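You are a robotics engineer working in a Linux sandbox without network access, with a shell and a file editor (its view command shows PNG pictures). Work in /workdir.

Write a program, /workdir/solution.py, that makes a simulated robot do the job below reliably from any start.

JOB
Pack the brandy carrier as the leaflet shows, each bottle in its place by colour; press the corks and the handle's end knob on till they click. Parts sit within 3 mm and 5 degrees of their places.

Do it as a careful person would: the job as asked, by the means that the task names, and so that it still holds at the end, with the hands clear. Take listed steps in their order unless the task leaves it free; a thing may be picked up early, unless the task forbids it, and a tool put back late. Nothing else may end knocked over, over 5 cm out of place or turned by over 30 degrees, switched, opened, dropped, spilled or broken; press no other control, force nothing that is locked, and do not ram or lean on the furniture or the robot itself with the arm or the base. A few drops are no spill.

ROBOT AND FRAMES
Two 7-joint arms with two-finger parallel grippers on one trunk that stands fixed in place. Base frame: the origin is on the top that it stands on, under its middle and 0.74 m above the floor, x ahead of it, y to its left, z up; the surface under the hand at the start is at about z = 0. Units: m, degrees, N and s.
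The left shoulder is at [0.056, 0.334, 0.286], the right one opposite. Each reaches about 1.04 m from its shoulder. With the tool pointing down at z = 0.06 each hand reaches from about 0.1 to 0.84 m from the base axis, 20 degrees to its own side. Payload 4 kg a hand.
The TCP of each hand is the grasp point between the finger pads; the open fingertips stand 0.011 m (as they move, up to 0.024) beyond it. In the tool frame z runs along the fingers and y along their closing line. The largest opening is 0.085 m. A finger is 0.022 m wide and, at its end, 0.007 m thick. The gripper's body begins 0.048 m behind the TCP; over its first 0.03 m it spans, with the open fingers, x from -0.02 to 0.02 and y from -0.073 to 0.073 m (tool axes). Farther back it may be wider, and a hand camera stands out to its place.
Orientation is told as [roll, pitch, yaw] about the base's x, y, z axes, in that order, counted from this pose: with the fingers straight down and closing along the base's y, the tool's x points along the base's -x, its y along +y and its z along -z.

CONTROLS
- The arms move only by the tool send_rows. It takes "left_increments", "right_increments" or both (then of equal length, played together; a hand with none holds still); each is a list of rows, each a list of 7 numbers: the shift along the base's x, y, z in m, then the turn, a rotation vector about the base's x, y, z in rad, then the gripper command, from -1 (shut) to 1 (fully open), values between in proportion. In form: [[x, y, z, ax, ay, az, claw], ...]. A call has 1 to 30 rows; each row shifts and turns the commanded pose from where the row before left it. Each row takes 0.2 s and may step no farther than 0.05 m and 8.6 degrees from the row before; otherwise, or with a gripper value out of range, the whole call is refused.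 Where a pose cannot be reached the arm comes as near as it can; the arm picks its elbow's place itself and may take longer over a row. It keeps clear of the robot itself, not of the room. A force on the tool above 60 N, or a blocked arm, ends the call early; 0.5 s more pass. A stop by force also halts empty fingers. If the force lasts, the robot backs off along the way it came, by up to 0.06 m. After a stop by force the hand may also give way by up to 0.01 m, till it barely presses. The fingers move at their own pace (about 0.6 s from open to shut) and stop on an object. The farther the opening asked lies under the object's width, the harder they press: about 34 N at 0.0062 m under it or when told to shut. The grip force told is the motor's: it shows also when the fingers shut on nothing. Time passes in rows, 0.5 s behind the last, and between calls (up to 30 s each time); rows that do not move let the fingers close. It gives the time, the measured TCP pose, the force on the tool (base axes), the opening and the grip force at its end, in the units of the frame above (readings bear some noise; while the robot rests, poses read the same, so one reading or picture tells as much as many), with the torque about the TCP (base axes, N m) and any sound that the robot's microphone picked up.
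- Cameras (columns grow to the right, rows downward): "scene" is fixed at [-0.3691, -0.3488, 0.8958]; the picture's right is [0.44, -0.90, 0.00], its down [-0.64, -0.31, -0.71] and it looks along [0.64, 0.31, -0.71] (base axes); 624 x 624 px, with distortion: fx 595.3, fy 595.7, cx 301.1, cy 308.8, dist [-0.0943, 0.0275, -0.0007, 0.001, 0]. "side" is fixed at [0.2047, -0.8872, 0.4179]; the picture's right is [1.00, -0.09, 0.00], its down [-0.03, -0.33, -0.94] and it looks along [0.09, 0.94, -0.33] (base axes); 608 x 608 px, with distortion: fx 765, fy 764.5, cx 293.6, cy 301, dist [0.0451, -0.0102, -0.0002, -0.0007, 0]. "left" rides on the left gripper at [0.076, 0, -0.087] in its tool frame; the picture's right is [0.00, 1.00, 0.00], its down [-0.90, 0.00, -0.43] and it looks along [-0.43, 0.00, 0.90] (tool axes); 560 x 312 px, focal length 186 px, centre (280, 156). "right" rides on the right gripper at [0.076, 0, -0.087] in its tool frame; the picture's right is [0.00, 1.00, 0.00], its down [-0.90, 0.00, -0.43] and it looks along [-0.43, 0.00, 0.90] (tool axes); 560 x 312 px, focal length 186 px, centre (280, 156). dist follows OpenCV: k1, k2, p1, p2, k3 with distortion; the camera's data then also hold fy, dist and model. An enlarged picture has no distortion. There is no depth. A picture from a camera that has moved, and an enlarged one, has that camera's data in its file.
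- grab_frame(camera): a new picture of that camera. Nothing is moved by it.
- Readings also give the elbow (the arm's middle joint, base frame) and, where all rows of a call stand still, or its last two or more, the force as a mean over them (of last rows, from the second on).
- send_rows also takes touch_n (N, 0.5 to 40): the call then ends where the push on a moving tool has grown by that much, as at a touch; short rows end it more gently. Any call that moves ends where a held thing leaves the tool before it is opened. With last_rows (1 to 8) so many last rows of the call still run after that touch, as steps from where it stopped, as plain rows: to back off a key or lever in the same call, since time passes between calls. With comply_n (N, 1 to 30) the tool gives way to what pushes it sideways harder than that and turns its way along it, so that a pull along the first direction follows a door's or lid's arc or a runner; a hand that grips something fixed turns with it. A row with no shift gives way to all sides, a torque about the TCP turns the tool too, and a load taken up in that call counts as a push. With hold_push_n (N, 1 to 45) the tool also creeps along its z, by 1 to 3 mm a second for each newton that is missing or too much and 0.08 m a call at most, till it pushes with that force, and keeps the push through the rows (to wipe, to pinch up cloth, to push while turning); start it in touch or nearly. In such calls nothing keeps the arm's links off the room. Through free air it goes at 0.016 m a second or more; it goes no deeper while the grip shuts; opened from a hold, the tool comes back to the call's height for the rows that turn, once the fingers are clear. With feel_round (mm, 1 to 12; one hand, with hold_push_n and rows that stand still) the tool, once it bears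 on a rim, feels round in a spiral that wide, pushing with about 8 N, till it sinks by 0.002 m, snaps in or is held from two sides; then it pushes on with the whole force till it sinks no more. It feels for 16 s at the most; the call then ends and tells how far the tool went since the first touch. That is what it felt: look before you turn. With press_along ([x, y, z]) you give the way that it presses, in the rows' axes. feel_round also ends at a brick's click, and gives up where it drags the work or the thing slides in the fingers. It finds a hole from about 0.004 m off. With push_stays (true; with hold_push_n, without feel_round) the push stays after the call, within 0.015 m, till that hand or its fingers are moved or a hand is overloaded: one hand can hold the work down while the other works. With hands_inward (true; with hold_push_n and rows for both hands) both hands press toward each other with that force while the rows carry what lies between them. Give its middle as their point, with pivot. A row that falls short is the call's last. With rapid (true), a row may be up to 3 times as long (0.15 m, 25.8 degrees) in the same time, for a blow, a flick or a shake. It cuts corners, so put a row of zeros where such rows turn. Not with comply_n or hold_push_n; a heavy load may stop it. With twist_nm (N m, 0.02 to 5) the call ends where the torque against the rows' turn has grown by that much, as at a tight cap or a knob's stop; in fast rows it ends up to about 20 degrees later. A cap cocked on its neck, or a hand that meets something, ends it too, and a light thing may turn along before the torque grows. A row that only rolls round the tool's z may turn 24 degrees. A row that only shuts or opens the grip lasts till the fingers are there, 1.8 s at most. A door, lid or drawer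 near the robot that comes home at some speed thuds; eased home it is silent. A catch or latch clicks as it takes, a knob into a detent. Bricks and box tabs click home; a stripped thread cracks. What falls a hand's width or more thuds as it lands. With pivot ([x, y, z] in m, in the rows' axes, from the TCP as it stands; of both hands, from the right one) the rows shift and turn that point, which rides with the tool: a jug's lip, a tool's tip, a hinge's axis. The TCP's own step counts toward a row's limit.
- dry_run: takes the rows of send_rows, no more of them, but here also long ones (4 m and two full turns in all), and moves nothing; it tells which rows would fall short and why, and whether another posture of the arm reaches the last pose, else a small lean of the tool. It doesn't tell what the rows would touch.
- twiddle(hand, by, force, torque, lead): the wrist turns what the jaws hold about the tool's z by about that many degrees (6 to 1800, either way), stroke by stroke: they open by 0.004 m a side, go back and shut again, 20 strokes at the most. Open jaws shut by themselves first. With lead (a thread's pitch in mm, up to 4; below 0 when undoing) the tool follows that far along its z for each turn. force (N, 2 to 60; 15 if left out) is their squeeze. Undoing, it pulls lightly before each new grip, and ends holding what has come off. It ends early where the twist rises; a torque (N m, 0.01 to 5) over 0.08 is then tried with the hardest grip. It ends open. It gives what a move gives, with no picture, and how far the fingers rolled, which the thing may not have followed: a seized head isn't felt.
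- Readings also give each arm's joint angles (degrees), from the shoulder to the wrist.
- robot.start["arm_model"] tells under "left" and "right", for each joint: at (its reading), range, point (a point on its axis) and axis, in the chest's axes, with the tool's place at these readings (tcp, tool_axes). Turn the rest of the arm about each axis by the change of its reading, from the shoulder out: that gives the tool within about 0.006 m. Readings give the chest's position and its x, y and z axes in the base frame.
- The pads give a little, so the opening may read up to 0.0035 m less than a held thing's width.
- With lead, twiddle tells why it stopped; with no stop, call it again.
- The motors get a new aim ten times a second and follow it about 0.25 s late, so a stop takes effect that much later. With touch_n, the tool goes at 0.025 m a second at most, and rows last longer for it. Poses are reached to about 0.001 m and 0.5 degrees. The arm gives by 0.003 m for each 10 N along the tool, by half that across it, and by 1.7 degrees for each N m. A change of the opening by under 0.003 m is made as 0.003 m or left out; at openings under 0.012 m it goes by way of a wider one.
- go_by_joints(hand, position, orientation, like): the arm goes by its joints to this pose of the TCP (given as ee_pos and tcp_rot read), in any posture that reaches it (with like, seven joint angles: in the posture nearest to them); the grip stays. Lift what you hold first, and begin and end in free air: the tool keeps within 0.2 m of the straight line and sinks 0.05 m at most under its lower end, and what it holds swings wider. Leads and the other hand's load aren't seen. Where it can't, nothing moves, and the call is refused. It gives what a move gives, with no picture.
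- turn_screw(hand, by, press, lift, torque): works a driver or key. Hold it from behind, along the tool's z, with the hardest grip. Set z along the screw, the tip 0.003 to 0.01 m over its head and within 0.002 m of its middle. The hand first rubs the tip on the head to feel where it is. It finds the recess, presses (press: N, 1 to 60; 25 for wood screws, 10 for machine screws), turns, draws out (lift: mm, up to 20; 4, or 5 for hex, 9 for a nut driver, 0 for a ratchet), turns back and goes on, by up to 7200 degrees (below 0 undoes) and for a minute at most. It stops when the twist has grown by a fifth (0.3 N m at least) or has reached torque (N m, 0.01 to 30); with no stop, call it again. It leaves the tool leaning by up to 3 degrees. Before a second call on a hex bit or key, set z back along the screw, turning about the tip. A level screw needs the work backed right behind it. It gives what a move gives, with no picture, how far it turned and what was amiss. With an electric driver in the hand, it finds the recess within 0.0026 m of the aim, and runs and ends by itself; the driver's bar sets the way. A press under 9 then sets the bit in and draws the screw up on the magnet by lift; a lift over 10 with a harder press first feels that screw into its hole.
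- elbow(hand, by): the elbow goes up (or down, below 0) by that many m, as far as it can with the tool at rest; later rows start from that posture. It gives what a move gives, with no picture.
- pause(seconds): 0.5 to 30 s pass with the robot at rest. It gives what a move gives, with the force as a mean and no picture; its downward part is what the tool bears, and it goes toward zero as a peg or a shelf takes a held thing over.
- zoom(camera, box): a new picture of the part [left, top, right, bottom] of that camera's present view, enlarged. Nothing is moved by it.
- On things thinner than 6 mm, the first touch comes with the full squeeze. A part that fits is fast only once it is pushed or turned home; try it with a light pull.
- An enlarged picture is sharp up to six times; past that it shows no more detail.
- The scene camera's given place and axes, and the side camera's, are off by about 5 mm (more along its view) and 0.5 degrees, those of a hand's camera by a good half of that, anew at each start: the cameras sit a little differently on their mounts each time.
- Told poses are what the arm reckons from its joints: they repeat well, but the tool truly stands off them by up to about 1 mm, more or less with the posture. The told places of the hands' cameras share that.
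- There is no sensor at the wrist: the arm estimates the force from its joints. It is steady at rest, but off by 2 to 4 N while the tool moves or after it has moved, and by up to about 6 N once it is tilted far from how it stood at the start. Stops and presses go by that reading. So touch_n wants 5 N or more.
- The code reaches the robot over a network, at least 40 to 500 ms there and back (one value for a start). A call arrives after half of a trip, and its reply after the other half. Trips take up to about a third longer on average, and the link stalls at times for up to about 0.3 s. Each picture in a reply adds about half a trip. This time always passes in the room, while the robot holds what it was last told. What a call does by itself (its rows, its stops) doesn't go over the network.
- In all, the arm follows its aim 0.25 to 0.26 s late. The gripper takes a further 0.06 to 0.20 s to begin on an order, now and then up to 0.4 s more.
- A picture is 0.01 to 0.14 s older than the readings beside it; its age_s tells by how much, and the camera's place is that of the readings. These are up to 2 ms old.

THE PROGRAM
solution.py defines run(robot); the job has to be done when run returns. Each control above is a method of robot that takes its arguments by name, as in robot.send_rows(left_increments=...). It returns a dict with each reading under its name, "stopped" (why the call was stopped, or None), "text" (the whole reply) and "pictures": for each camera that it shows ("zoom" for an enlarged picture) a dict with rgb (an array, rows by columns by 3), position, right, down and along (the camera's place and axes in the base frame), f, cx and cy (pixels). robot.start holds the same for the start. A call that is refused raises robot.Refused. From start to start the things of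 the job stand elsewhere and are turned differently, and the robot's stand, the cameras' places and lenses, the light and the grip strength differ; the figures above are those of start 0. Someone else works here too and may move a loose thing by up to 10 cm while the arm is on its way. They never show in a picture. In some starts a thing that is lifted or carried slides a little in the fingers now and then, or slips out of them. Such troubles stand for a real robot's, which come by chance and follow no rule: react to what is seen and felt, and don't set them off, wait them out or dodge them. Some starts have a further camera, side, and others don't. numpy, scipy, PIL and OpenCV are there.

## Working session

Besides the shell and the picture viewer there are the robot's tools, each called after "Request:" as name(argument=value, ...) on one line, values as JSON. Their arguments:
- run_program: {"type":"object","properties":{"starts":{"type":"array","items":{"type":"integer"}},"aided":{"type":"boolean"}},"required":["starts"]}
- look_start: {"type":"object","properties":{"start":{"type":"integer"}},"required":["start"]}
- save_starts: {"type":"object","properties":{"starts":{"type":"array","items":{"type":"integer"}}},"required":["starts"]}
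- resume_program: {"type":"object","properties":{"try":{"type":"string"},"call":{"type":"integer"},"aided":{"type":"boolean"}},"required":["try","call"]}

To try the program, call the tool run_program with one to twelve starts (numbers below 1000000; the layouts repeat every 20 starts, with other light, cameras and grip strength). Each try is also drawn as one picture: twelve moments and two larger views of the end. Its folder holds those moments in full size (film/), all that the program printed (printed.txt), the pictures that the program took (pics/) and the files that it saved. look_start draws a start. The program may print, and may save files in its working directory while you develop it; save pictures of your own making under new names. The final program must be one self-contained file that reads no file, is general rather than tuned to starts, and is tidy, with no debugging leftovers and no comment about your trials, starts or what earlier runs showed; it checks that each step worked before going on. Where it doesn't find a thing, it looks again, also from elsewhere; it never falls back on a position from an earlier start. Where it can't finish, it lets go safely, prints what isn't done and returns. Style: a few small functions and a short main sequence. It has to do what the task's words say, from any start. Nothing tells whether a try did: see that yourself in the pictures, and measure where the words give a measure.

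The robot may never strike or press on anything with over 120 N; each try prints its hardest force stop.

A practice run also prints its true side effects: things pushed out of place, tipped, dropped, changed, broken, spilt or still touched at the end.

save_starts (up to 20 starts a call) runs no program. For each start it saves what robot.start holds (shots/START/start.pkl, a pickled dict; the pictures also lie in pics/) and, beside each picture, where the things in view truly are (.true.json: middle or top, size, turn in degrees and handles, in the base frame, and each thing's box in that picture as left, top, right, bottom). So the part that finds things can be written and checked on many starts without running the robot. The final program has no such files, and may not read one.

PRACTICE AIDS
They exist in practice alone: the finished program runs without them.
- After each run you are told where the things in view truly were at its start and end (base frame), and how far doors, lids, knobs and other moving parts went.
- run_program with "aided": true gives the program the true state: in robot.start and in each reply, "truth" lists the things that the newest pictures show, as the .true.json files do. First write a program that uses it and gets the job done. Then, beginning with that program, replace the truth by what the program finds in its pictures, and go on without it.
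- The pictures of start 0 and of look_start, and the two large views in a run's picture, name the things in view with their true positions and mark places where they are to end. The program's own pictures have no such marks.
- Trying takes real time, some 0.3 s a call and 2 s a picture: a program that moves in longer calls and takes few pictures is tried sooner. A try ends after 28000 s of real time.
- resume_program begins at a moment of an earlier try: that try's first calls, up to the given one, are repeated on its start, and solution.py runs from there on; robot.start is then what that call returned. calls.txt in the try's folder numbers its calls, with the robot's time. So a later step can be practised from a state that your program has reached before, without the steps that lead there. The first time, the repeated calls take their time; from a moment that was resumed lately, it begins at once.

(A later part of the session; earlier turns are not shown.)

```bash
cd /workdir && cat src/p3_*.py src/p4_*.py src/p5_*.py
```

```text
# ---------------------------------------------------------------- fitting outlines to pictures


class View:
    """A picture with the pose of its camera and the hand that may hide part of it."""

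    def __init__(self, picture, pose, hand=()):
        self.rgb, self.pose, self.hand = picture["rgb"], pose, list(hand)
        self.focal, self.centre = picture["f"], np.array([picture["cx"], picture["cy"]]) - 0.5
        self.size = np.array(self.rgb.shape[1::-1])
        self.lab = cv2.cvtColor(self.rgb.astype(np.float32) / 255, cv2.COLOR_RGB2Lab)

    def pixels(self, points):
        local = apply(inverse(self.pose), points)
        return self.centre + self.focal * local[..., :2] / np.maximum(local[..., 2:], 1)

    def shows(self, points, things):
        """Which points lie in the picture, with none of the things in front of them."""
        pixels = self.pixels(points)
        shown = ((pixels > 2) & (pixels < self.size - 3)).all(axis=1)
        toward = self.pose[:3, 3] - points
        steps = np.minimum(np.arange(1.5, length(toward).max(), 2), np.maximum(length(toward)[:, None] - 45, 1.5))
        rays = points[:, None] + unit(toward)[:, None] * steps[..., None]
        for thing in things:
            shown[shown] = (thing.distance(rays[shown], 0) > -0.2).all(axis=1)
        return shown


def sample(image, pixels):
    return cv2.remap(image, pixels.astype(np.float32), None, cv2.INTER_LINEAR)


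class Trace:
    """The visible outline of a thing in one view, and the picture's edges near it."""

    def __init__(self, view, thing, others):
        points, directions = thing.shape.outline(apply(inverse(thing.pose), view.pose[:3, 3]))
        shown = view.shows(apply(thing.pose, points), [thing, *others, *view.hand])
        self.view, self.points, self.directions = view, points[shown], directions[shown]
        depth = length(apply(thing.pose, self.points) - view.pose[:3, 3])
        self.scale = np.median(depth) / view.focal if shown.any() else 1    # mm a pixel

    def project(self, pose):
        return self.view.pixels(apply(pose, self.points))

    def normals(self, pose):
        along = self.view.pixels(apply(pose, self.points + 0.1 * self.directions)) - self.project(pose)
        return unit(along[:, ::-1] * [1, -1])

    def match(self, pose_for, amounts, changes, blur):
        """How well the outline lies on edges after each of these small changes of the amounts."""
        pixels, normals = self.project(pose_for(amounts)), self.normals(pose_for(amounts)).astype(np.float32)
        slopes = np.array([self.project(pose_for(amounts + step)) - pixels for step in 0.1 * np.eye(6)]) / 0.1
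        sigma = max(blur / self.scale, 1)
        image = cv2.GaussianBlur(self.view.lab, (0, 0), sigma)
        down, right = (2.5 * sigma * part for part in np.gradient(image, axis=(0, 1)))
        tensor = np.dstack([(right * right).sum(2), 2 * (right * down).sum(2), (down * down).sum(2)])
        found = sample(tensor, pixels + np.tensordot(changes, slopes, 1))
        across = np.einsum("kni,ni->kn", found, normals[:, [0, 0, 1]] * normals[:, [0, 1, 1]])
        contrast = np.sqrt(np.maximum(across, 0))
        return (contrast / (contrast + 20)).sum(axis=1)

    def latch(self, pose, window):
        """Notes the sharpest edge within `window` of each point."""
        pixels, self.across = self.project(pose), self.normals(pose)
        reach = int(window / self.scale) + 2
        steps = np.arange(-reach - 1, reach + 2)
        strips = sample(cv2.GaussianBlur(self.view.lab, (0, 0), 0.9),
                        pixels[:, None] + self.across[:, None] * steps[:, None])
        contrast = length(strips[:, 2:] - strips[:, :-2])
        before, peak, after = contrast[:, :-2], contrast[:, 1:-1], contrast[:, 2:]
        rating = peak * ((peak >= before) & (peak > after)) * (1 - 0.6 * (steps[2:-2] / reach) ** 2)
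        best = np.arange(len(pixels)), rating.argmax(axis=1)
        fraction = (before - after)[best] / np.minimum(2 * (before + after - 2 * peak)[best], -1e-6)
        self.edges = pixels + self.across * (steps[2:-2][best[1]] + np.clip(fraction, -0.5, 0.5))[:, None]
        self.found = rating[best] > 2.5

    def misses(self, pose):
        """How far the points are from their edges, in mm."""
        return (((self.project(pose) - self.edges) * self.across).sum(axis=1) * self.scale)[self.found]


def fit(thing, views, play, pivot=None, others=(), tolerance=0.2):
    """The pose that lays the thing's outline on the views' edges, and the share of it that then does.
    It may have shifted along and turned about the pivot's axes (or its own) by the six amounts of play."""
    pivot = thing.pose if pivot is None else pivot
    local = inverse(pivot) @ thing.pose

    def pose_for(amounts):
        return pivot @ nudge(amounts * play) @ local

    def trace(amounts):
        traces = [Trace(view, Thing(thing.shape, pose_for(amounts)), others) for view in views]
        return [trace for trace in traces if len(trace.points) > 8]

    random, amounts = np.random.default_rng(0), np.zeros(6)
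    traces = trace(amounts)
    for share in (1, 0.4, 0.15) if traces else ():
        tries = share * random.uniform(-1, 1, (2500, 6)) * random.uniform(0.4, 1, (2500, 1)) * np.sign(play)
        score = sum(trace.match(pose_for, amounts, tries, share * max(play[:3]) / 5) for trace in traces)
        amounts = amounts + tries[np.argmax(score * (1 - 0.02 * length(amounts + tries) ** 2))]
    traces = trace(amounts)
    if not traces:
        return thing.pose, 0
    count = sum(len(trace.points) for trace in traces)

    def residuals(values):
        misses = np.concatenate([trace.misses(pose_for(values)) for trace in traces]) / tolerance
        return np.r_[misses / (1 + misses ** 2) ** 0.35 * np.sqrt(80 / count), 2 * values]

    for window in (1.2, 0.8, 0.5):
        for trace in traces:
            trace.latch(pose_for(amounts), window)
        amounts = least_squares(residuals, amounts, max_nfev=8).x
    hits = sum((np.abs(t.misses(pose_for(amounts))) < 0.2 + 0.5 * t.scale).sum() for t in traces)
    return pose_for(amounts), hits / count


# ---------------------------------------------------------------- finding things by colour

CELL, CORNER, CELLS = 4, (-80, -600), (215, 335)    # the searched part of the table, as a raster
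LEVELS = 0, 8, 19, RIM                              # heights of all that a part may fall on


def colour_masks(rgb):
    """Which pixels have which colour, with the table taken as white."""
    rgb = rgb.astype(np.float32)
    bright, spread = rgb.max(axis=2), np.ptp(rgb, axis=2)
    pale = (spread < 0.2 * bright) & (bright >= np.median(bright))
    white = np.median(rgb[pale], axis=0) if pale.any() else np.float32(190)
    hue, saturation, value = cv2.split(cv2.cvtColor(rgb / white, cv2.COLOR_RGB2HSV))

    def hues(low, high, least_saturation=0.33, least_value=0.1):
        return ((hue - low) % 360 < high - low) & (saturation > least_saturation) & (value > least_value)

    grey = (saturation < 0.35) | (np.abs(hue - 225) < 40)
    return {"red": hues(-20, 12), "brown": hues(14, 29.5), "card": hues(24, 38), "wood": hues(28.5, 42),
            "yellow": hues(43, 60, 0.55, 0.4), "green": hues(90, 150), "blue": hues(200, 230, 0.55, 0.35),
            "purple": hues(250, 300), "dark": grey & (value < 0.58), "black": value < 0.25}


class Survey:
    """Views of the table from several sides, in which things are found one after the other."""

    def __init__(self, views, known):
        self.views, self.masks = views, [colour_masks(view.rgb) for view in views]
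        self.open = [np.ones(view.rgb.shape[:2], np.float32) for view in views]
        for view, pixels in zip(views, self.open):
            for thing in view.hand + known:
                self.paint_out(thing, view, pixels)

    @staticmethod
    def paint_out(thing, view, pixels):
        shape = thing.shape
        for piece in [Shape(boxes=[box]) for box in shape.boxes] + [Shape(profile=cone) for cone in shape.cones]:
            points = apply(thing.pose, piece.skin(15))
            points = points[apply(inverse(view.pose), points)[:, 2] > 20]
            if len(points):
                hull = cv2.convexHull(view.pixels(points).round().astype(np.int32))
                cv2.fillConvexPoly(pixels, hull, 0)
                cv2.polylines(pixels, [hull], True, 0, 2)

    def set_aside(self, thing):
        """Leaves the thing's pixels out of later searches."""
        for view, pixels in zip(self.views, self.open):
            self.paint_out(thing, view, pixels)

    def layer(self, colour, z):
        """For each cell at this height, about the share of the views that see the colour there."""
        sums = np.zeros((*CELLS[::-1], 2), np.float32)
        for view, masks, pixels in zip(self.views, self.masks, self.open):
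            lens = np.array([[view.focal, 0, view.centre[0]], [0, view.focal, view.centre[1]], [0, 0, 1]])
            plane = np.array([[CELL, 0, CORNER[0]], [0, CELL, CORNER[1]], [0, 0, z], [0, 0, 1]])
            sums += cv2.warpPerspective(np.dstack([masks[colour] * pixels, pixels]), lens @ inverse(view.pose)[:3] @ plane,
                                        CELLS, flags=cv2.INTER_LINEAR | cv2.WARP_INVERSE_MAP)
        return sums[..., 0] / (sums[..., 1] + 1)

    def rank(self, colours, poses):
        """Each of the poses shifted over the table to where the coloured points fit best, and how well; the best first."""
        layers, finds = {}, []
        for pose in poses:
            total = []
            for colour, points in colours.items():
                for x, y, z in np.round(apply(pose, points) / CELL).astype(int):
                    if (colour, z) not in layers:
                        layers[colour, z] = np.pad(self.layer(colour, z * CELL), 100)
                    total.append(layers[colour, z][100 + y:100 + y + CELLS[1], 100 + x:100 + x + CELLS[0]])
            _, score, _, cell = cv2.minMaxLoc(cv2.GaussianBlur(sum(total) / len(total), (0, 0), 0.7))
            finds.append((shift(*np.add(CORNER, CELL * np.array(cell))) @ pose, score))
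        return sorted(finds, key=lambda found: -found[1])

    def find(self, name, shape, poses, least):
        pose, score = self.rank(shape.colours, poses)[0]
        if score < least:
            raise Trouble(f"the {name} is not to be seen")
        self.set_aside(Thing(shape, pose))
        return pose

    def find_loose(self, part):
        """The pose of a loose part, its usual way up on the table unless another fits clearly better; or None."""
        rests = [resting(part.shape, rest) for rest in part.kind.rests]
        usual = self.rank(part.colours, rests[0])[0]
        other = self.rank(part.colours, [shift(z=level) @ pose for poses in rests for pose in poses for level in LEVELS])[0]
        pose, score = other if other[1] > 1.5 * usual[1] else usual
        if score < 0.2:
            return None
        self.set_aside(Thing(part.shape, pose))
        return pose


# ---------------------------------------------------------------- the arms

UPPER_ARM, FOREARM, HAND = 420.8, 314.3, 309.7


def off_shoulder(tool):
    """The tool's pose, moved aside as far as the nearer shoulder needs at that height."""
    away = tool[:2, 3] - SHOULDER[:2] * (1, np.sign(tool[1, 3]))
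    return shift(*unit(away) * max(np.interp(tool[2, 3], (130, 230), (70, 145)) - length(away), 0)) @ tool


def raised(tool, *heights):
    return [off_shoulder(shift(z=height) @ tool) for height in heights]


class Arm:
    """One arm with its gripper and its hand camera."""

    def __init__(self, robot, side):
        self.robot, self.side, self.sign = robot, side, 1 if side == "left" else -1
        self.shoulder = SHOULDER * [1, self.sign, 1]
        self.rest = shift(260, 490 * self.sign, 380) @ pointing(40 * self.sign, 10)
        self.camera = CAMERA            # where the camera truly sits on the tool
        self.bias = np.zeros(3)         # the camera's reckoning of the TCP less the arm's
        self.lift = 0                   # what its reckoning of heights lacks
        self.claw, self.heard = 1, ""
        self.part = self.hold = None    # the part in the fingers and how it was taken
        self.grasp = None               # its pose in the tool frame
        self.mishaps = []               # poses at which something went wrong
        self.note(robot.start)

    def note(self, reply):
        self.reply, self.opening = reply, 1000 * self.read("grip_width", reply)
        self.pose = shift(*1000 * self.read("ee_pos", reply) + self.bias)
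        self.pose[:3, :3] = Rotation.from_euler("xyz", self.read("tcp_rot", reply), degrees=True).as_matrix()
        self.pose = self.pose @ turn(y=180)
        self.load()

    def read(self, name, reply=None):
        return np.array((reply or self.reply)[f"{self.side}_{name}"])

    def hand(self):
        return [Thing(fingers(self.opening), self.pose), Thing(WRIST, self.pose)]

    def load(self):
        """The part in the fingers, placed where the hand now is."""
        if self.part is None:
            return []
        self.part.pose = self.pose @ self.grasp
        return [self.part]

    def posture(self, pose):
        """The elbow's place and the wrist's three angles, with the elbow straight above; None out of reach."""
        wrist = apply(pose, [0, 0, -HAND])
        ray = wrist - self.shoulder
        reach = length(ray)
        if not 270 < reach < 715:
            return None
        rise = np.arcsin(ray[2] / reach) + np.arccos((UPPER_ARM ** 2 + reach ** 2 - FOREARM ** 2) / (2 * UPPER_ARM * reach))
        facing = turn(z=bearing(ray))
        elbow = self.shoulder + apply(facing, [UPPER_ARM * np.cos(rise), 0, UPPER_ARM * np.sin(rise)])
        forearm, side, x, z = unit(wrist - elbow), facing[:3, 1], pose[:3, 0], pose[:3, 2]
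        hinge = unit(cross(forearm, z))
        angles = np.degrees([np.arctan2(cross(side, hinge) @ forearm, side @ hinge), np.arccos(forearm @ z),
                             np.arctan2(x @ hinge, x @ cross(z, hinge))])
        return (elbow, angles) if abs(angles[0]) < 90 and 15 < angles[1] < 111 and abs(angles[2]) < 160 else None

    def strain(self, pose):
        """How awkward the pose is for the arm; infinite out of reach, or unless the fingers close level and from above."""
        posture = self.posture(pose) if abs(pose[2, 1]) < 0.06 and pose[2, 2] < -0.66 else None
        if posture is None:
            return np.inf
        reach = length(apply(pose, [0, 0, -HAND]) - self.shoulder)
        across = min(self.sign * pose[1, 3], 0)
        return (np.sum(((posture[1] - [0, 65, 0]) / [65, 48, 130]) ** 4) + ((reach - 492) / 195) ** 8 + (across / 200) ** 2
                + sum(4 * np.exp(-length(difference(pose, bad) / np.repeat([100, 25], 3)) ** 2) for bad in self.mishaps))

    def polar(self, pose):
        """The wrist's bearing and range from the shoulder, the TCP's height, and the tool's heading and tilt."""
        ray = apply(pose, [0, 0, -HAND]) - self.shoulder
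        heading, tilt = bearing(pose[:2, 1]) + 90, bearing([-pose[2, 2], pose[2, 0]])
        return np.array([bearing(ray), length(ray[:2]), pose[2, 3], wrap(heading - bearing(ray)), tilt])

    def arc(self, start, end, height, detour=None):
        """Level poses at this height that swing round the shoulder from above start to above end;
        with a detour, at that range."""
        corners = np.linspace(self.polar(start), self.polar(end), 4)
        if detour:
            corners[1:3, 0], corners[1:3, 1] = corners[::3, 0], detour
        steps = [np.linspace(a, b, int(np.max(np.abs(b - a) / [3, 25, np.inf, 7, 6])) + 2)[1:]
                 for a, b in zip(corners, corners[1:])]
        poses = [shift(*self.shoulder) @ turn(z=angle) @ shift(reach) @ pointing(heading, tilt) @ shift(z=HAND)
                 for angle, reach, _, heading, tilt in np.concatenate([corners[:1], *steps])]
        return [off_shoulder(shift(z=height - pose[2, 3]) @ pose) for pose in poses]

    def follow(self, poses, step=35, against=None, **options):
        """Moves through the poses in straight rows of `step` at most, and the arm `against` the opposite way.
        Tells why it stopped early, if it did."""
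        changes = []
        for start, end in zip([self.pose, *poses], poses):
            change = difference(start, end)
            count = int(max(length(change[:3]) / step, length(change[3:]) / 8)) + 1
            changes += [np.r_[change[:3] / 1000, np.radians(change[3:])] / count] * count
        movers = [(self, 1)] + [(against, -1)] * bool(against)
        for first in range(0, len(changes), 30):
            reply = self.robot.send_rows(**options, **{
                f"{arm.side}_increments": [[*sign * change, arm.claw] for change in changes[first:first + 30]]
                for arm, sign in movers})
            for arm, _ in movers:
                arm.note(reply)
            self.heard += reply["text"].partition("heard:")[2]
            if reply["stopped"] or "out of reach" in reply["text"]:
                return reply["stopped"] or "out of reach"
        return None

    def move(self, poses, **options):
        reason = self.follow(poses, **options)
        if reason:
            raise Trouble(f"the {self.side} hand stopped on its way: {reason}")

    def grip(self, opening):
        self.claw = min(opening / 42.5 - 1, 1)
        self.follow([self.pose])

    def grips(self):
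        """Whether the fingers stand as wide as the part that they should hold."""
        return self.part is not None and max(self.hold.width - 3.5, 1.2) < self.opening < self.hold.width + 1.5

    def raise_elbow(self):
        """Brings the elbow back up if it has wandered to the side."""
        posture = self.posture(self.pose)
        if posture is None or length(posture[0] - 1000 * self.read("elbow")) > 90:
            self.note(self.robot.elbow(hand=self.side, by=0.2))

    def unwind(self):
        """Rises and goes to the rest pose by the joints, so that the elbow stands straight above again."""
        self.follow(raised(self.pose, self.rest[2, 3] - self.pose[2, 3]))
        angles = Rotation.from_matrix((self.rest @ turn(y=180))[:3, :3]).as_euler("xyz", degrees=True)
        self.note(self.robot.go_by_joints(hand=self.side, position=list(self.rest[:3, 3] / 1000),
                                          orientation=list(angles), like=[-40, -15, 0, 110, 0, 75, 0]))

    def view(self, box=None):
        """A new picture from the hand camera, or of a part of its view, enlarged."""
        if box is None:
            picture = self.robot.grab_frame(camera=self.side)["pictures"][self.side]
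        else:
            picture = self.robot.zoom(camera=self.side, box=[int(edge) for edge in box])["pictures"]["zoom"]
        told = shift(*1000 * np.array(picture["position"]) + [0, 0, self.lift])
        told[:3, :3] = Rotation.from_matrix(np.c_[picture["right"], picture["down"], picture["along"]]).as_matrix()
        self.pose = told @ inverse(CAMERA)
        self.bias = self.pose[:3, 3] - 1000 * self.read("ee_pos")
        self.load()
        return View(picture, self.pose @ self.camera, self.hand())

    def look_at(self, thing):
        """A picture enlarged to the thing."""
        local = apply(inverse(self.pose @ self.camera) @ thing.pose, thing.shape.skin(20))
        pixels = np.clip(186.2 * local[:, :2] / np.maximum(local[:, 2:], 1), [-280, -156], [280, 156])
        low, high, full = pixels.min(axis=0) - 14, pixels.max(axis=0) + 14, np.array([280, 156])
        half = full * np.clip(np.max((high - low) / 2 / full), 1 / 6, 1)
        middle = full + np.clip((low + high) / 2, half - full, full - half)
        return self.view(np.r_[middle - half, middle + half])

    def calibrate(self, views):
        """Finds where the camera sits on the tool, from pictures of the open fingers."""
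        views = [View(dict(rgb=v.rgb, f=v.focal, cx=v.centre[0] + 0.5, cy=v.centre[1] + 0.5), shift()) for v in views]
        tool = inverse(CAMERA)
        for play in (10, 3):
            tool, share = fit(Thing(OPEN_HAND, tool), views, [play] * 3 + [1.2] * 3, tolerance=0.04)
        self.camera = inverse(tool)
        return share
```

```bash
cd /workdir && cat src/p6_*.py
```

```text
# ---------------------------------------------------------------- what stands where

LOGO = grid(range(-14, 15, 4), (-49.6,), range(16, 41, 4))
YAWS = [turn(z=angle) for angle in range(0, 180, 4)]


class Scene:
    """What is known to stand where."""

    def __init__(self):
        self.fixed, self.carrier = list(ROOM), Part("carrier")
        self.parts = leaflet_steps(self.carrier)
        self.rod, self.knob = self.parts[-2:]

    def things(self, *but):
        return [thing for thing in (*self.fixed, self.carrier, *self.parts) if thing.pose is not None and thing not in but]

    def place(self, part, pose):
        """Notes the part's pose, and with it that of all that is packed on it."""
        part.pose = pose
        for other in self.parts:
            if other.packed and other.base is part:
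                self.place(other, other.goal())

    def refit(self, part, views, *plays, pivot=None, least=0.4):
        """Corrects the part's pose from these views, if they show it there. A later, wider play must fit clearly better."""
        fits = [fit(part, views, play, pivot, self.things(part, ROOM[0])) for play in plays]
        pose, share = fits[np.argmax([share - 0.1 * index for index, (_, share) in enumerate(fits)])]
        if share >= least:
            self.place(part, pose)
        return share >= least

    def recognise(self, part, views):
        """Tells from close views how the part lies near its noted place; forgets that place if it is not there."""
        others, skin = self.things(part), part.shape.skin(6)
        survey = Survey(views, [thing for thing in others if isinstance(thing, Part) and thing is not self.carrier])

        def sunk(pose):
            return -min(thing.distance(apply(pose, skin), 0).min() for thing in others)

        def best(guesses, play):
            fits = [fit(Thing(part.shape, pose), views, play, shift(*apply(pose, part.shape.middle)), others[1:])
                    for pose in guesses]
            return max(((pose, share * (sunk(pose) < deepest)) for pose, share in fits), key=lambda found: found[1])

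        def likely(poses, count):
            return [pose for pose, _ in survey.rank(part.colours, poses)[:count]]

        deepest = max(sunk(part.pose) + 2, 7)
        rests = [pose for rest in part.kind.rests for pose in resting(part.shape, rest)]
        leans = [shift(z=level) @ pose for pose in lying_anyhow(part.shape) for level in LEVELS]
        finds = [best(likely(rests, 40), (10, 10, 1, 0, 0, 12)), best([part.pose], (8, 8, 6, 4, 4, 4)),
                 best(likely(leans, 60), (8, 8, 8, 12, 12, 12))]
        pose, share = finds[np.argmax([share - 0.05 * index for index, (_, share) in enumerate(finds)])]
        part.pose = pose if share > 0.5 else None

    def find_fixtures(self, views):
        """Finds the rack with the parts that it offers, the carrier and the leaflet in views from above."""
        survey = Survey(views, ROOM[1:])
        rack = survey.find("rack", RACK, [shift()], 0.4)
        offered = shift(-81, 72, 4), shift(-81, 122, 4), shift(0, -93.5, 26) @ ALONG_Y, shift(0, 152, 23.5) @ ALONG_Y
        for part, place in zip([*self.parts[:2], self.rod, self.knob], offered):
            part.pose = rack @ place
            survey.set_aside(part)
        self.carrier.pose = survey.find("carrier", CARRIER, YAWS, 0.35)
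        leaflet = survey.find("leaflet", LEAFLET, [turn(z=angle) @ LEAFLET_LEAN for angle in range(-60, 91, 4)], 0.15)
        self.fixed = [*ROOM, Thing(RACK, rack @ shift(y=-3)), Thing(LEAFLET, leaflet)]

    def take_stock(self, views, but=None):
        """Finds the carrier, the loose bottles and corks and whatever is lost in views from above."""
        if self.fixed == ROOM:
            self.find_fixtures(views)
        for part in self.parts:
            if part.shape in (BOTTLE, CORK) and not part.packed and part is not but:
                part.pose = None
        *_, rack, _ = self.fixed
        packed = [part for part in self.parts if part.packed]
        pose = Survey(views, self.things(ROOM[0], self.carrier, *packed)).find("carrier", CARRIER, YAWS, 0.35)
        self.place(self.carrier, pose if pose[:3, 0] @ self.carrier.pose[:3, 0] > 0 else pose @ turn(z=180))
        self.refit(self.carrier, views, (8, 8, 0, 0, 0, 8), least=0.2)
        survey = Survey(views, self.things(ROOM[0], rack, self.carrier))
        for part in self.parts[2:] + self.parts[:2]:
            if part.shape is not BOTTLE:
                survey.set_aside(self.carrier)
            if part.pose is None:
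                part.pose = survey.find_loose(part)

    def face_logo(self, view):
        """Turns the carrier's frame so that -y is the side with the logo, if the view tells which that is."""
        masks = colour_masks(view.rgb)
        for near, far in itertools.permutations(HALF_TURNS):
            points = apply(self.carrier.pose @ near, LOGO)
            if view.shows(points, self.things() + view.hand).mean() > 0.8:
                purple, wood = (sample(masks[colour].astype(np.float32), view.pixels(points)[None]).mean()
                                for colour in ("purple", "wood"))
                if purple > 0.2 or wood > 0.85:
                    self.carrier.pose = self.carrier.pose @ (near if purple > 0.2 else far)
                    return True
        return False


# ---------------------------------------------------------------- planning grips and ways

RELEASE_BY = 10     # how much wider than a part the fingers stand to leave it

Move = namedtuple("Move", "cost arm hold spin goal", defaults=[None] * 4)


def room(cloud, poses, things, most):
    """How much room the cloud of points has from each of the things at these poses, told up to `most`."""
    points = np.concatenate([apply(pose, cloud[0]) for pose in poses])
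    margins = np.tile(cloud[1], len(poses))
    return np.array([min((thing.distance(points, most + margins.max()) - margins).min(), most) for thing in things])


def easiest(arm, choices, opening, things):
    """Of lists of poses, each left upward from its last, the one with the least strain, crowding and hindered sight;
    as its cost and its index."""
    best, cloud = (np.inf, None), hand_points(round(opening))
    for strain, index in sorted((max(map(arm.strain, poses)), index) for index, poses in enumerate(choices)):
        if strain >= best[0]:
            break
        *_, last = poses = choices[index]
        gaps = room(cloud, poses + raised(last, 15, 35, 65, 110), things, 12)
        sight = np.linspace(apply(last, CAMERA[:3, 3]), apply(last, [12, 0, 0]), 30)
        cost = (strain + 3 * np.sum((1 - gaps / 12) ** 2) + 6 * np.sum(np.maximum(1 - gaps / 4, 0))
                + 3 * any(thing.distance(sight, 3).min() < 3 for thing in things))
        if gaps.min() > 0.5 and cost < best[0]:
            best = cost, index
    return best


def route(arm, start, end, things, part=None, hold=None):
    """Poses that lead the hand and its load up, across and down, at the lowest height that clears the things."""
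    points, margins = hand_points(round(arm.opening if part is None else hold.width))
    if part is not None:
        points = np.r_[points, apply(inverse(hold.pose), part.shape.skin(10))]
    cloud = points, np.r_[margins, np.zeros(len(points) - len(margins))]
    least = max(min(start[2, 3], end[2, 3]), 210 if part is None else min(end[2, 3], 310))
    for height, detour in itertools.product(np.arange(least, 460, 20), (None, 300, 420, 540)):
        poses = arm.arc(start, end, height, detour)
        if all(map(arm.posture, poses)) and room(cloud, poses, things, 15).min() >= 14:
            return [poses[0], *poses, poses[-1], end]
    return None


class Planner:
    """Chooses the arm, the hold and the place for the next move of a part."""

    def __init__(self, scene, arms, part):
        self.arms, self.part, self.things = arms, part, scene.things(part)

    def reaches(self, places, arms, slack):
        """For each arm and hold that can have the part at these places: the cost, the part's spin, and the places."""
        kind, found = self.part.kind, {}
        for number, hold in enumerate(kind.holds):
            choices = [[off_shoulder(place @ spin @ hold.pose) for place in places] for spin in kind.spins]
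            for arm in arms:
                cost, index = easiest(arm, choices, hold.width + slack, self.things)
                if index is not None:
                    found[arm, number] = cost + hold.drawback / 2, kind.spins[index], places
        return found

    def standing(self, pose):
        return self.reaches([shift(z=height) @ pose for height in (180, 45, 0)], self.arms, self.part.kind.slack)

    def seated(self, goal):
        kind = self.part.kind
        places = [goal @ place for place in (kind.above, *itertools.chain(*kind.legs), shift())]
        return self.reaches(places, [arm for arm in self.arms if arm.side in kind.hands], RELEASE_BY)

    def link(self, picks, puts):
        """The cheapest move that joins one of the picks to one of the puts."""
        for key in sorted((key for key in picks if key in puts), key=lambda key: picks[key][0] + puts[key][0]):
            arm, hold = key[0], self.part.kind.holds[key[1]]
            (cost, turned, starts), (more, spin, ends) = picks[key], puts[key]
            pick, put = starts[-1] @ turned @ hold.pose, ends[0] @ spin @ hold.pose
            if route(arm, arm.rest, pick, self.things) and route(arm, pick, put, self.things, self.part, hold):
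                return Move(cost + more, arm, hold._replace(pose=turned @ hold.pose), spin @ inverse(turned), ends[-1])
        return Move(np.inf)

    def free_places(self):
        """Poses in which the part could rest for a while, on free spots that both arms reach."""
        spots = grid(range(240, 621, 40), range(-280, 321, 40), (10,))
        gaps = np.min([thing.distance(spots, 130) for thing in self.things[1:]], axis=0)
        costs = 6 * (1 - gaps / 130) ** 2 + length((spots - (400, 0, 10)) / 250) ** 2
        for _ in range(3):
            x, y, _ = spot = spots[costs.argmin()]
            costs[length(spots - spot) < 120] = np.inf
            for rest in self.part.kind.rests:
                if rest[2, 2] == 1 or abs(rest[2, 2]) < 0.1:
                    yield from (shift(x, y, 3) @ pose for pose in resting(self.part.shape, rest, 45))

    def move_to(self, goal):
        """The move to the goal; or first to a free place, where no one hold suits both ends."""
        picks, puts = self.standing(self.part.pose), self.seated(goal)
        best = self.link(picks, puts)
        least = sum(min((end[0] for end in ends.values()), default=np.inf) for ends in (picks, puts))
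        for place in self.free_places():
            if best.cost <= least + 6:
                break
            there = self.standing(place)
            first = self.link(picks, there)
            cost = first.cost + min(self.link(there, puts).cost, least + 40)
            if cost < best.cost:
                best = first._replace(cost=cost)
        if best.cost == np.inf:
            raise Trouble(f"there is no room to move the {self.part.name}")
        return best


def working_spot(scene, arms):
    """A free place for the carrier, its logo toward the robot, that leaves the hands most room for what follows."""
    things, skin = scene.things(scene.carrier, ROOM[0]), CARRIER.skin(15)

    def crowding(pose):
        gaps = np.array([thing.distance(apply(pose, skin), 110).min() for thing in things])
        return (2 * np.sum((1 - gaps / 110) ** 3) + 4 * np.sum(np.maximum(1 - gaps / 40, 0)) + 1000 * (gaps.min() < 12)
                + length((pose[:2, 3] - (380, 70)) / (150, 300)) ** 2)

    def effort(pose):
        trial, total = copy.deepcopy(scene), 0
        trial.carrier.pose = pose
        for part, real in zip(trial.parts, scene.parts):
            if real.pose is not None and real.shape not in (BOTTLE, CORK):
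                planner = Planner(trial, arms, part)
                total += min(planner.link(planner.standing(part.pose), planner.seated(part.goal())).cost, 25)
            part.pose = part.goal()
        return total

    spots = sorted((shift(x, y) @ turn(z=-90) for x, y in grid(range(280, 541, 20), range(-140, 321, 20))), key=crowding)
    return min(spots[:24:2], key=lambda pose: crowding(pose) + effort(pose) / 2)
```

```bash
cd /workdir && cat src/p7_*.py; cat build.sh; cat dev/hooks.py
```

```text
# ---------------------------------------------------------------- the steps

LOOKOUTS = [(260, 490, 40, 10), (360, 280, 0, 15), (340, 50, -125, 15), (480, 60, -10, 5)]   # left hand: x, y, heading, tilt
FINGERS_BOX = [150, 167, 410, 312]
SHUT_TIPS = grid(np.linspace(-11, 11, 12), (0,), fingertip(0) - np.linspace(0, 16, 9))
TOUCH, PRESS = 7, 36    # N
TRIES = 7


class Job:
    def __init__(self, robot):
        self.robot, self.arms, self.scene = robot, [Arm(robot, "left"), Arm(robot, "right")], Scene()
        self.rounds = 0     # how often it has looked round

    # ---- getting about

    def travel(self, arm, end):
        """Takes the hand over all that is in the way to this pose."""
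        other, change = self.arms[arm is self.arms[0]], difference(arm.pose, end)
        near = length(change[:2]) < 15 and length(change[3:]) < 8
        poses = [end] if near else route(arm, arm.pose, end, self.scene.things(arm.part) + other.hand(), arm.part, arm.hold)
        if poses is None:
            raise Trouble(f"the {arm.side} hand has no clear way")
        arm.move(poses)

    def park(self, but=None):
        for arm in self.arms[::-1]:
            if arm is not but and length(arm.pose[:3, 3] - arm.rest[:3, 3]) > 10:
                self.travel(arm, arm.rest)
                arm.raise_elbow()

    def lookouts(self, arm):
        """Takes the hand to one lookout over the table after the other; each round they lie a little elsewhere."""
        self.park(but=arm)
        aside = (0, 1, -1)[self.rounds % 3]
        for x, y, heading, tilt in LOOKOUTS:
            self.travel(arm, shift(x + 25 * aside, y * arm.sign, 380) @ pointing((heading + 15 * aside) * arm.sign, tilt))
            yield

    def vantages(self, choices):
        """Takes each hand in turn to the easiest of these lists of poses, the better hand first."""
        options = [(*easiest(arm, choices, 85, self.scene.things()), arm) for arm in self.arms]
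        for _, index, arm in sorted((option for option in options if option[1] is not None), key=lambda option: option[0]):
            self.park(but=arm)
            self.travel(arm, choices[index][0])
            yield arm, choices[index]

    # ---- looking

    def get_ready(self, _):
        """Raises the arms, finds how the cameras sit on them, and looks round."""
        for arm in self.arms:
            arm.unwind()
        for arm in self.arms:
            views = []
            for _ in self.lookouts(arm):
                views.append(arm.view(FINGERS_BOX))
                if len(views) > 1 and arm.calibrate(views) > 0.7:
                    break
        self.look_round()

    def look_round(self, but=None):
        views = [arm.view() for arm in self.arms[::-1] for _ in self.lookouts(arm)]
        self.rounds += 1
        self.scene.take_stock(views, but)

    def find_front(self, carrier):
        """Looks at a long side of the carrier to tell its front from its back."""
        eyes = [carrier.pose @ half @ shift(0, -230, 400) for half in HALF_TURNS]
        choices = [[eye @ pointing(heading, 12) @ shift(*-CAMERA[:3, 3])] for eye in eyes for heading in range(-210, 31, 30)]
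        for arm, _ in self.vantages(choices):
            view = arm.look_at(carrier)
            if self.scene.refit(carrier, [view], (5, 5, 1, 0, 0, 3)) and self.scene.face_logo(view):
                return
        raise Trouble("the carrier's logo is not to be seen")

    def examine(self, part):
        """Looks closely, from two sides, where a loose part is thought to be."""
        size = max(length(part.shape.bounds[1] - part.shape.bounds[0]) / 2, 30)
        region, eye = Thing(Shape(boxes=[span(size, size, 20)]), shift(*part.middle())), shift(*part.middle() + (0, 0, 110))
        choices = [[eye @ pointing(heading, tilt) @ shift(0, 40 * side, -size) for side in SIDES]
                   for heading in range(0, 360, 30) for tilt in (-25, -10, 5, 20)]
        for arm, poses in self.vantages(choices):
            views = []
            for pose in poses:
                arm.move([pose])
                views.append(arm.look_at(region))
            return self.scene.recognise(part, views)

    def sight_carrier(self, views):
        if not self.scene.refit(self.scene.carrier, views, (2, 2, 1, 0, 0, 1), (8, 8, 1, 0, 0, 4), least=0.35):
            raise Trouble("the carrier is not where it was")

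    def check(self, part):
        """Looks from just above whether the part sits in its place."""
        arm, tool = part.handler
        self.travel(arm, *raised(part.goal() @ tool, 45))
        if arm.opening < 5:
            arm.grip(35)
        views = [arm.look_at(self.scene.carrier), arm.look_at(part)]
        self.sight_carrier(views)
        arm.lift -= self.scene.carrier.pose[2, 3] / 2
        if not self.scene.refit(part, views, (2, 2, 2, 2, 2, 2), pivot=shift(*part.middle()), least=0.5):
            part.packed = part.clicked
            raise Trouble(f"the {part.name} does not sit in its place")

    # ---- taking and leaving

    def take(self, arm, part, hold):
        """Looks at the part from just above, and grips it."""
        self.park(but=arm)
        arm.grip(hold.width + part.kind.slack)
        arm.raise_elbow()
        for _ in range(3):
            hover, = raised(part.pose @ hold.pose, 45)
            self.travel(arm, hover)
            if not self.scene.refit(part, [arm.look_at(part)], (9, 9, 1, 0, 0, 3), pivot=shift(*part.middle()), least=0.55):
                raise Trouble(f"the {part.name} is not where it was")
            if length((part.pose @ hold.pose - hover)[:2, 3]) < 6:
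                break
        arm.follow(raised(part.pose @ hold.pose, 45, 45, 0), step=5, touch_n=TOUCH)
        off = difference(shift(), inverse(arm.pose) @ part.pose @ hold.pose)
        if length(off[:3]) > 3.5:
            raise Trouble(f"the fingers do not get round the {part.name}")
        arm.grip(0)
        part.home, arm.part, arm.hold = part.pose, part, hold
        arm.grasp = nudge(off * (1, 0, 1, 0, 1, 0)) @ inverse(hold.pose)    # the fingers centre what they close on
        if not arm.grips():
            raise Trouble(f"the fingers missed the {part.name}")

    def release(self, arm):
        arm.part = None
        arm.grip(arm.opening + RELEASE_BY)
        arm.follow(raised(arm.pose, 45), step=15)

    def set_down(self, arm, goal):
        part, end = arm.part, goal @ inverse(arm.grasp)
        self.travel(arm, *raised(end, 30))
        arm.follow(raised(end, -10), step=2, touch_n=TOUCH)
        self.release(arm)
        part.pose = goal if goal is part.home else shift(z=-apply(goal, part.shape.skin(3))[:, 2].min()) @ goal

    def set_up_carrier(self, carrier):
        """Stands the carrier where both hands reach its posts, with its logo toward the robot."""
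        move = Planner(self.scene, self.arms, carrier).move_to(working_spot(self.scene, self.arms))
        self.take(move.arm, carrier, move.hold)
        self.set_down(move.arm, move.goal)
        self.sight_carrier([move.arm.look_at(carrier)])

    def fetch(self, part):
        """Takes the part in a hold that suits its seat, setting it down and taking it anew where that needs it."""
        for _ in range(3):
            if part.pose is None:
                raise Trouble(f"the {part.name} is not to be seen")
            move = Planner(self.scene, self.arms, part).move_to(part.goal())
            self.take(move.arm, part, move.hold)
            if np.allclose(move.goal, part.goal()):
                return move.arm, move.spin
            self.set_down(move.arm, move.goal @ move.spin)
        raise Trouble(f"no hold suits the {part.name}")

    # ---- putting together

    def aim(self, arm, part, place):
        """Brings the part to this place on its base, by pictures of both."""
        scene = self.scene
        for _ in range(4):
            views = [arm.look_at(scene.carrier), arm.look_at(part)]
            self.sight_carrier(views)
            if part.base is not scene.carrier:
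                scene.refit(part.base, views, (1, 1, 0.3, 0, 0, 0))
            if not scene.refit(part, views, (0.5, 0.4, 0.5, 0.4, 0.5, 0.4), (6, 0.4, 6, 0.4, 8, 0.4), pivot=arm.pose):
                raise Trouble(f"the {part.name} has slipped")
            arm.grasp = inverse(arm.pose) @ part.pose
            miss = length(apply(part.pose - part.base.pose @ place, part.shape.bounds)).max()
            arm.move([part.base.pose @ place @ inverse(arm.grasp)], step=10)
            if miss < 4:
                return
        raise Trouble(f"the {part.name} keeps moving")

    def advance(self, arm, part, leg, spin, beyond):
        """Aims the part and takes it along one leg of its way in; where it sticks, tries again a little aside."""
        for aside in (0, 0), (1.5, 0), (-1.5, 0), (0, 1.5), (0, -1.5):
            start, *places = (part.seat @ shift(*aside) @ place @ spin for place in leg)
            arm.move([part.base.pose @ start @ inverse(arm.grasp)], step=5, touch_n=TOUCH)
            self.aim(arm, part, start)
            way = [part.base.pose @ place @ inverse(arm.grasp) for place in places]
            arm.follow([*way[:-1], shift(*beyond * part.way_in()) @ way[-1]], step=2.5, touch_n=TOUCH)
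            if not arm.grips():
                raise Trouble(f"the {part.name} has left the fingers")
            if (way[-1] - arm.pose)[:3, 3] @ part.way_in() < part.kind.short:
                return
        raise Trouble(f"the {part.name} does not go in")

    def insert(self, arm, part, spin):
        """Carries the part over the carrier and puts it in its seat; on trouble it comes back out the same way."""
        def tool(place):
            return part.goal() @ place @ spin @ inverse(arm.grasp)

        kind = part.kind
        self.travel(arm, tool(kind.above))
        self.aim(arm, part, part.seat @ kind.above @ spin)
        if part is self.scene.knob:
            self.poise(self.scene.rod)
        arm.heard = ""
        try:
            for leg in kind.legs:
                self.advance(arm, part, leg, spin, kind.beyond if leg is kind.legs[-1] else 0)
        except Trouble:
            if arm.grips():
                arm.follow([tool(kind.legs[0][0]), tool(kind.above)], step=5)
            raise
        part.packed, part.clicked, part.handler = True, "snap" in arm.heard, (arm, inverse(part.goal()) @ tool(shift()))
        self.release(arm)

    def poise(self, part):
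        """Checks the part, and sets the shut fingers that put it in against its back."""
        self.check(part)
        (arm, tool), way = part.handler, part.way_in()
        arm.grip(0)
        tool = part.goal() @ tool
        tips, ends = apply(tool, SHUT_TIPS), apply(part.goal(), part.shape.bounds * (0, 0, 1))
        tool = shift(*ends[np.argmin(ends @ way)] - tips[tips @ way > np.max(tips @ way) - 1.5].mean(axis=0)) @ tool
        arm.move(raised(shift(*-9 * way) @ tool, 30, 0), step=5, touch_n=TOUCH)
        arm.follow([shift(*-way) @ tool], step=2, touch_n=TOUCH)
        return arm

    def press(self, part):
        """Presses the part on till it clicks; for the knob the other hand backs the rod."""
        backer = self.poise(self.scene.rod) if part is self.scene.knob else None
        arm, way = self.poise(part), part.way_in()
        arm.follow([shift(*28 * way) @ arm.pose], step=2, against=backer, touch_n=PRESS)
        arm.follow([shift(*-30 * way) @ arm.pose], step=5, against=backer)
        part.clicked = "snap" in arm.heard
        if not part.clicked:
            raise Trouble(f"the {part.name} has not clicked")

    def pack(self, part):
        if not part.packed:
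            arm, spin = self.fetch(part)
            self.insert(arm, part, spin)
        if not part.done():
            self.press(part)
        self.check(part)

    # ---- when something goes wrong

    def let_go(self):
        """Puts back what a hand still holds, and takes both hands away."""
        for arm in sorted(self.arms, key=lambda arm: arm.part is not None):
            arm.follow([arm.pose])
            part = arm.part
            if part is None or arm.grips():
                arm.mishaps.append(arm.pose)
            if arm.grips():
                self.set_down(arm, part.home)
            elif part is not None:
                places = [part.home, part.goal()] if part.base else [part.home]
                arm.part, part.pose = None, min(places, key=lambda place: length((place - arm.pose)[:2, 3]))
            arm.grip(arm.opening + RELEASE_BY)
            arm.unwind()

    def recover(self, part):
        """Empties the hands and finds out anew where everything is."""
        self.let_go()
        loose = part.base is not None and not part.packed
        if loose and part.pose is not None:
            self.examine(part)
        lost = part.pose is None
        self.look_round(but=part)
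        if loose and lost and part.pose is not None:
            self.examine(part)

    def persist(self, step, part):
        """Does the step for the part; after trouble it looks again and tries again."""
        for arm in self.arms:
            arm.mishaps.clear()
        for attempt in range(TRIES):
            try:
                if attempt:
                    self.recover(part)
                return step(part)
            except (Trouble, self.robot.Refused) as trouble:
                print(f"Trouble: {trouble}")
        raise Trouble(f"gave up on the {part.name}")


def run(robot):
    job = Job(robot)
    carrier, parts = job.scene.carrier, job.scene.parts
    try:
        for step in job.get_ready, job.find_front, job.set_up_carrier:
            job.persist(step, carrier)
        for part in parts:
            job.persist(job.pack, part)
    except Trouble as trouble:
        print(f"Stopping: {trouble}. Not done:", ", ".join(part.name for part in parts if not part.done()))
    job.let_go()
#!/bin/bash
cd /workdir
cat src/p*.py > solution.py
[ "$1" = final ] || cat dev/hooks.py >> solution.py
python3 -c "import ast;ast.parse(open('solution.py').read())" && wc -l solution.py


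# ================================================================ dev hooks
import time as _time, pickle as _pickle, os as _os
np.set_printoptions(precision=2, suppress=True, linewidth=220)
_N = [0, 0]
def _log(*a):
    with open("log.txt", "a") as f: print(*a, file=f)
def _p(pose):
    return f"{pose[:3,3].round(1)} h{bearing(pose[:2,1])+90:.1f} t{bearing([-pose[2,2],pose[2,0]]):.1f}"
def _pv(views):
    return [(cv2.imencode(".png", v.rgb)[1], v.pose, v.focal, v.centre, [(h.shape.boxes[0][0][1], h.pose) for h in v.hand[:1]]) for v in views]
_JOB = []
_ji = Job.__init__
def _jinit(self, robot):
    _ji(self, robot); _JOB[:] = [self]
Job.__init__ = _jinit
_follow = Arm.follow
def _f(self, poses, step=35, **o):
    why = _follow(self, poses, step, **o); r = self.reply
    extra = [l for l in r["text"].splitlines() if not l.startswith(("left_", "right_", "time", "chest", "left joints", "right joints", "head", "stopped in"))]
    short = why[:16] + why[why.find("):") + 1:][:40] if why else ""
    post = self.posture(self.pose); ag = o.get("against")
    _log(f"  {r['time']:.1f} {self.side[0]} n{len(poses)} { {k: v for k, v in o.items() if k != 'against'} or ''} -> {_p(self.pose)} err{difference(poses[-1], self.pose).round(1)} F{self.read('force').round(0)} w{self.opening:.1f} g{self.read('grip_force'):.0f} e{length(post[0]-1000*self.read('elbow')) if post else -1:.0f}",
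         f"AG {_p(ag.pose)} F{ag.read('force').round(0)}" if ag else "", short, " | ".join(extra)[:260])
    return why
Arm.follow = _f
_fit = fit
_QUIET = [False]
def _show(thing, views, pose, others, n):
    ims = []
    for v in views:
        im = cv2.resize(v.rgb, None, fx=2, fy=2, interpolation=cv2.INTER_CUBIC)
        tr = Trace(v, Thing(thing.shape, pose), others)
        for x, y in (tr.project(pose) + 0.5) * 2 - 0.5: cv2.circle(im, (int(x * 16), int(y * 16)), 14, (0, 255, 255), -1, cv2.LINE_AA, 4)
        ims.append(im)
    cv2.imwrite(f"fit{n:03d}.jpg", np.vstack(ims)[..., ::-1])
def _dump(name, thing, start, pose, share, play, pivot, others, views):
    _pickle.dump(dict(name=name, start=start, pose=pose, share=share, play=play, pivot=pivot,
        others=[(getattr(o, "name", None), o.pose) for o in others if hasattr(o, "name")], views=_pv(views)), open(f"fit{_N[0]:03d}.pkl", "wb"))
def fit(thing, views, play, pivot=None, others=(), tolerance=0.2):
    t = _time.process_time(); pose, share = _fit(thing, views, play, pivot, others, tolerance)
    if _QUIET[0]:
        _QUIET.append((pose, share)); return pose, share
    pv = thing.pose if pivot is None else pivot
    d = inverse(pv) @ pose @ inverse(thing.pose) @ pv
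    _N[0] += 1; name = getattr(thing, "name", "hand")
    _log(f"  fit{_N[0]} {name} share {share:.2f} d{difference(shift(), d)} at {pose[:3,3]} yaw {bearing(pose[:,0]):.1f} cpu {_time.process_time()-t:.1f}")
    return pose, share
_refit = Scene.refit
def _rf(self, part, views, *plays, pivot=None, least=0.4):
    start = part.pose; others = [Thing(o.shape, o.pose) for o in self.things(part, ROOM[0])]
    for a, b in zip(others, self.things(part, ROOM[0])):
        if hasattr(b, "name"): a.name = b.name
    ok = _refit(self, part, views, *plays, pivot=pivot, least=least)
    if len(views) <= 2: _show(part, views, part.pose, others, _N[0])
    _dump(part.name, part, start, part.pose, ok, plays, pivot, others, views)
    return ok
Scene.refit = _rf
_recognise = Scene.recognise
def _rc(self, part, views):
    start = part.pose; _QUIET[:] = [True]; t = _time.process_time()
    _recognise(self, part, views)
    fits = sorted(_QUIET[1:], key=lambda f: -f[1]); _QUIET[:] = [False]; _N[0] += 1
    _log(f"  fit{_N[0]} recognise {part.name}", [(round(float(s), 2), round(np.degrees(np.arccos(np.clip(p[2, 2], -1, 1)))), round(bearing(p[:, 2])), p[:3, 3].round().tolist()) for p, s in fits[:4]], f"cpu {_time.process_time()-t:.0f}")
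    _show(part, views, fits[0][0], self.things(part, ROOM[0]), _N[0])
    _dump(part.name, part, start, fits[0][0], fits[0][1], None, None, self.things(part, ROOM[0]), views)
Scene.recognise = _rc
def _wrapm(cls, name):
    f = getattr(cls, name)
    def g(self, *a, **k):
        t = _time.process_time()
        _log(f"{name}", *[getattr(x, "name", getattr(x, "side", "")) for x in a])
        if name == "take_stock":
            _N[1] += 1
            _pickle.dump(dict(views=_pv(a[0]), parts=[(p.name, p.pose, p.packed) for p in [self.carrier] + self.parts], fixed=[t.pose for t in self.fixed[4:]]), open(f"survey{_N[1]:02d}.pkl", "wb"))
        if name == "move_to":
            _N[1] += 1; sc = _JOB[0].scene
            _pickle.dump(dict(part=self.part.name, goal=a[0], parts=[(p.name, p.pose, p.packed) for p in [sc.carrier] + sc.parts], fixed=[t.pose for t in sc.fixed[4:]], mishaps=[x.mishaps for x in self.arms]), open(f"plan{_N[1]:02d}.pkl", "wb"))
        try: r = f(self, *a, **k)
        except Trouble as e:
            _log(f"TROUBLE in {name}: {e}"); raise
        if name == "move_to": _log(f"  plan{_N[1]} {r.arm.side} pick {_p(self.part.pose @ r.hold.pose)} put {_p(r.goal @ r.spin @ r.hold.pose)} c{r.cost:.1f} cpu {_time.process_time()-t:.1f}")
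        if name == "take_stock": _log(f"  stock{_N[1]}", [(p.name, p.pose[:2, 3].round().tolist(), round(np.degrees(np.arccos(np.clip(p.pose[2, 2], -1, 1))))) for p in self.things() if hasattr(p, "name")])
        return r
    setattr(cls, name, g)
for _n in ("get_ready", "look_round", "find_front", "examine", "check", "take", "release", "set_up_carrier", "insert", "advance", "poise", "press", "pack", "let_go", "set_down", "recover", "fetch"):
    if hasattr(Job, _n): _wrapm(Job, _n)
_wrapm(Scene, "take_stock"); _wrapm(Planner, "move_to"); _wrapm(Arm, "unwind")
_re = Arm.raise_elbow
def _r(self):
    t = self.reply["time"]; _re(self)
    if self.reply["time"] != t:
        post = self.posture(self.pose); _log(f"  {self.reply['time']:.1f} elbow {self.side} -> e{length(post[0]-1000*self.read('elbow')) if post else -1:.0f} {_p(self.pose)}", self.reply["text"].splitlines()[0][:100], self.reply["stopped"])
Arm.raise_elbow = _r
```

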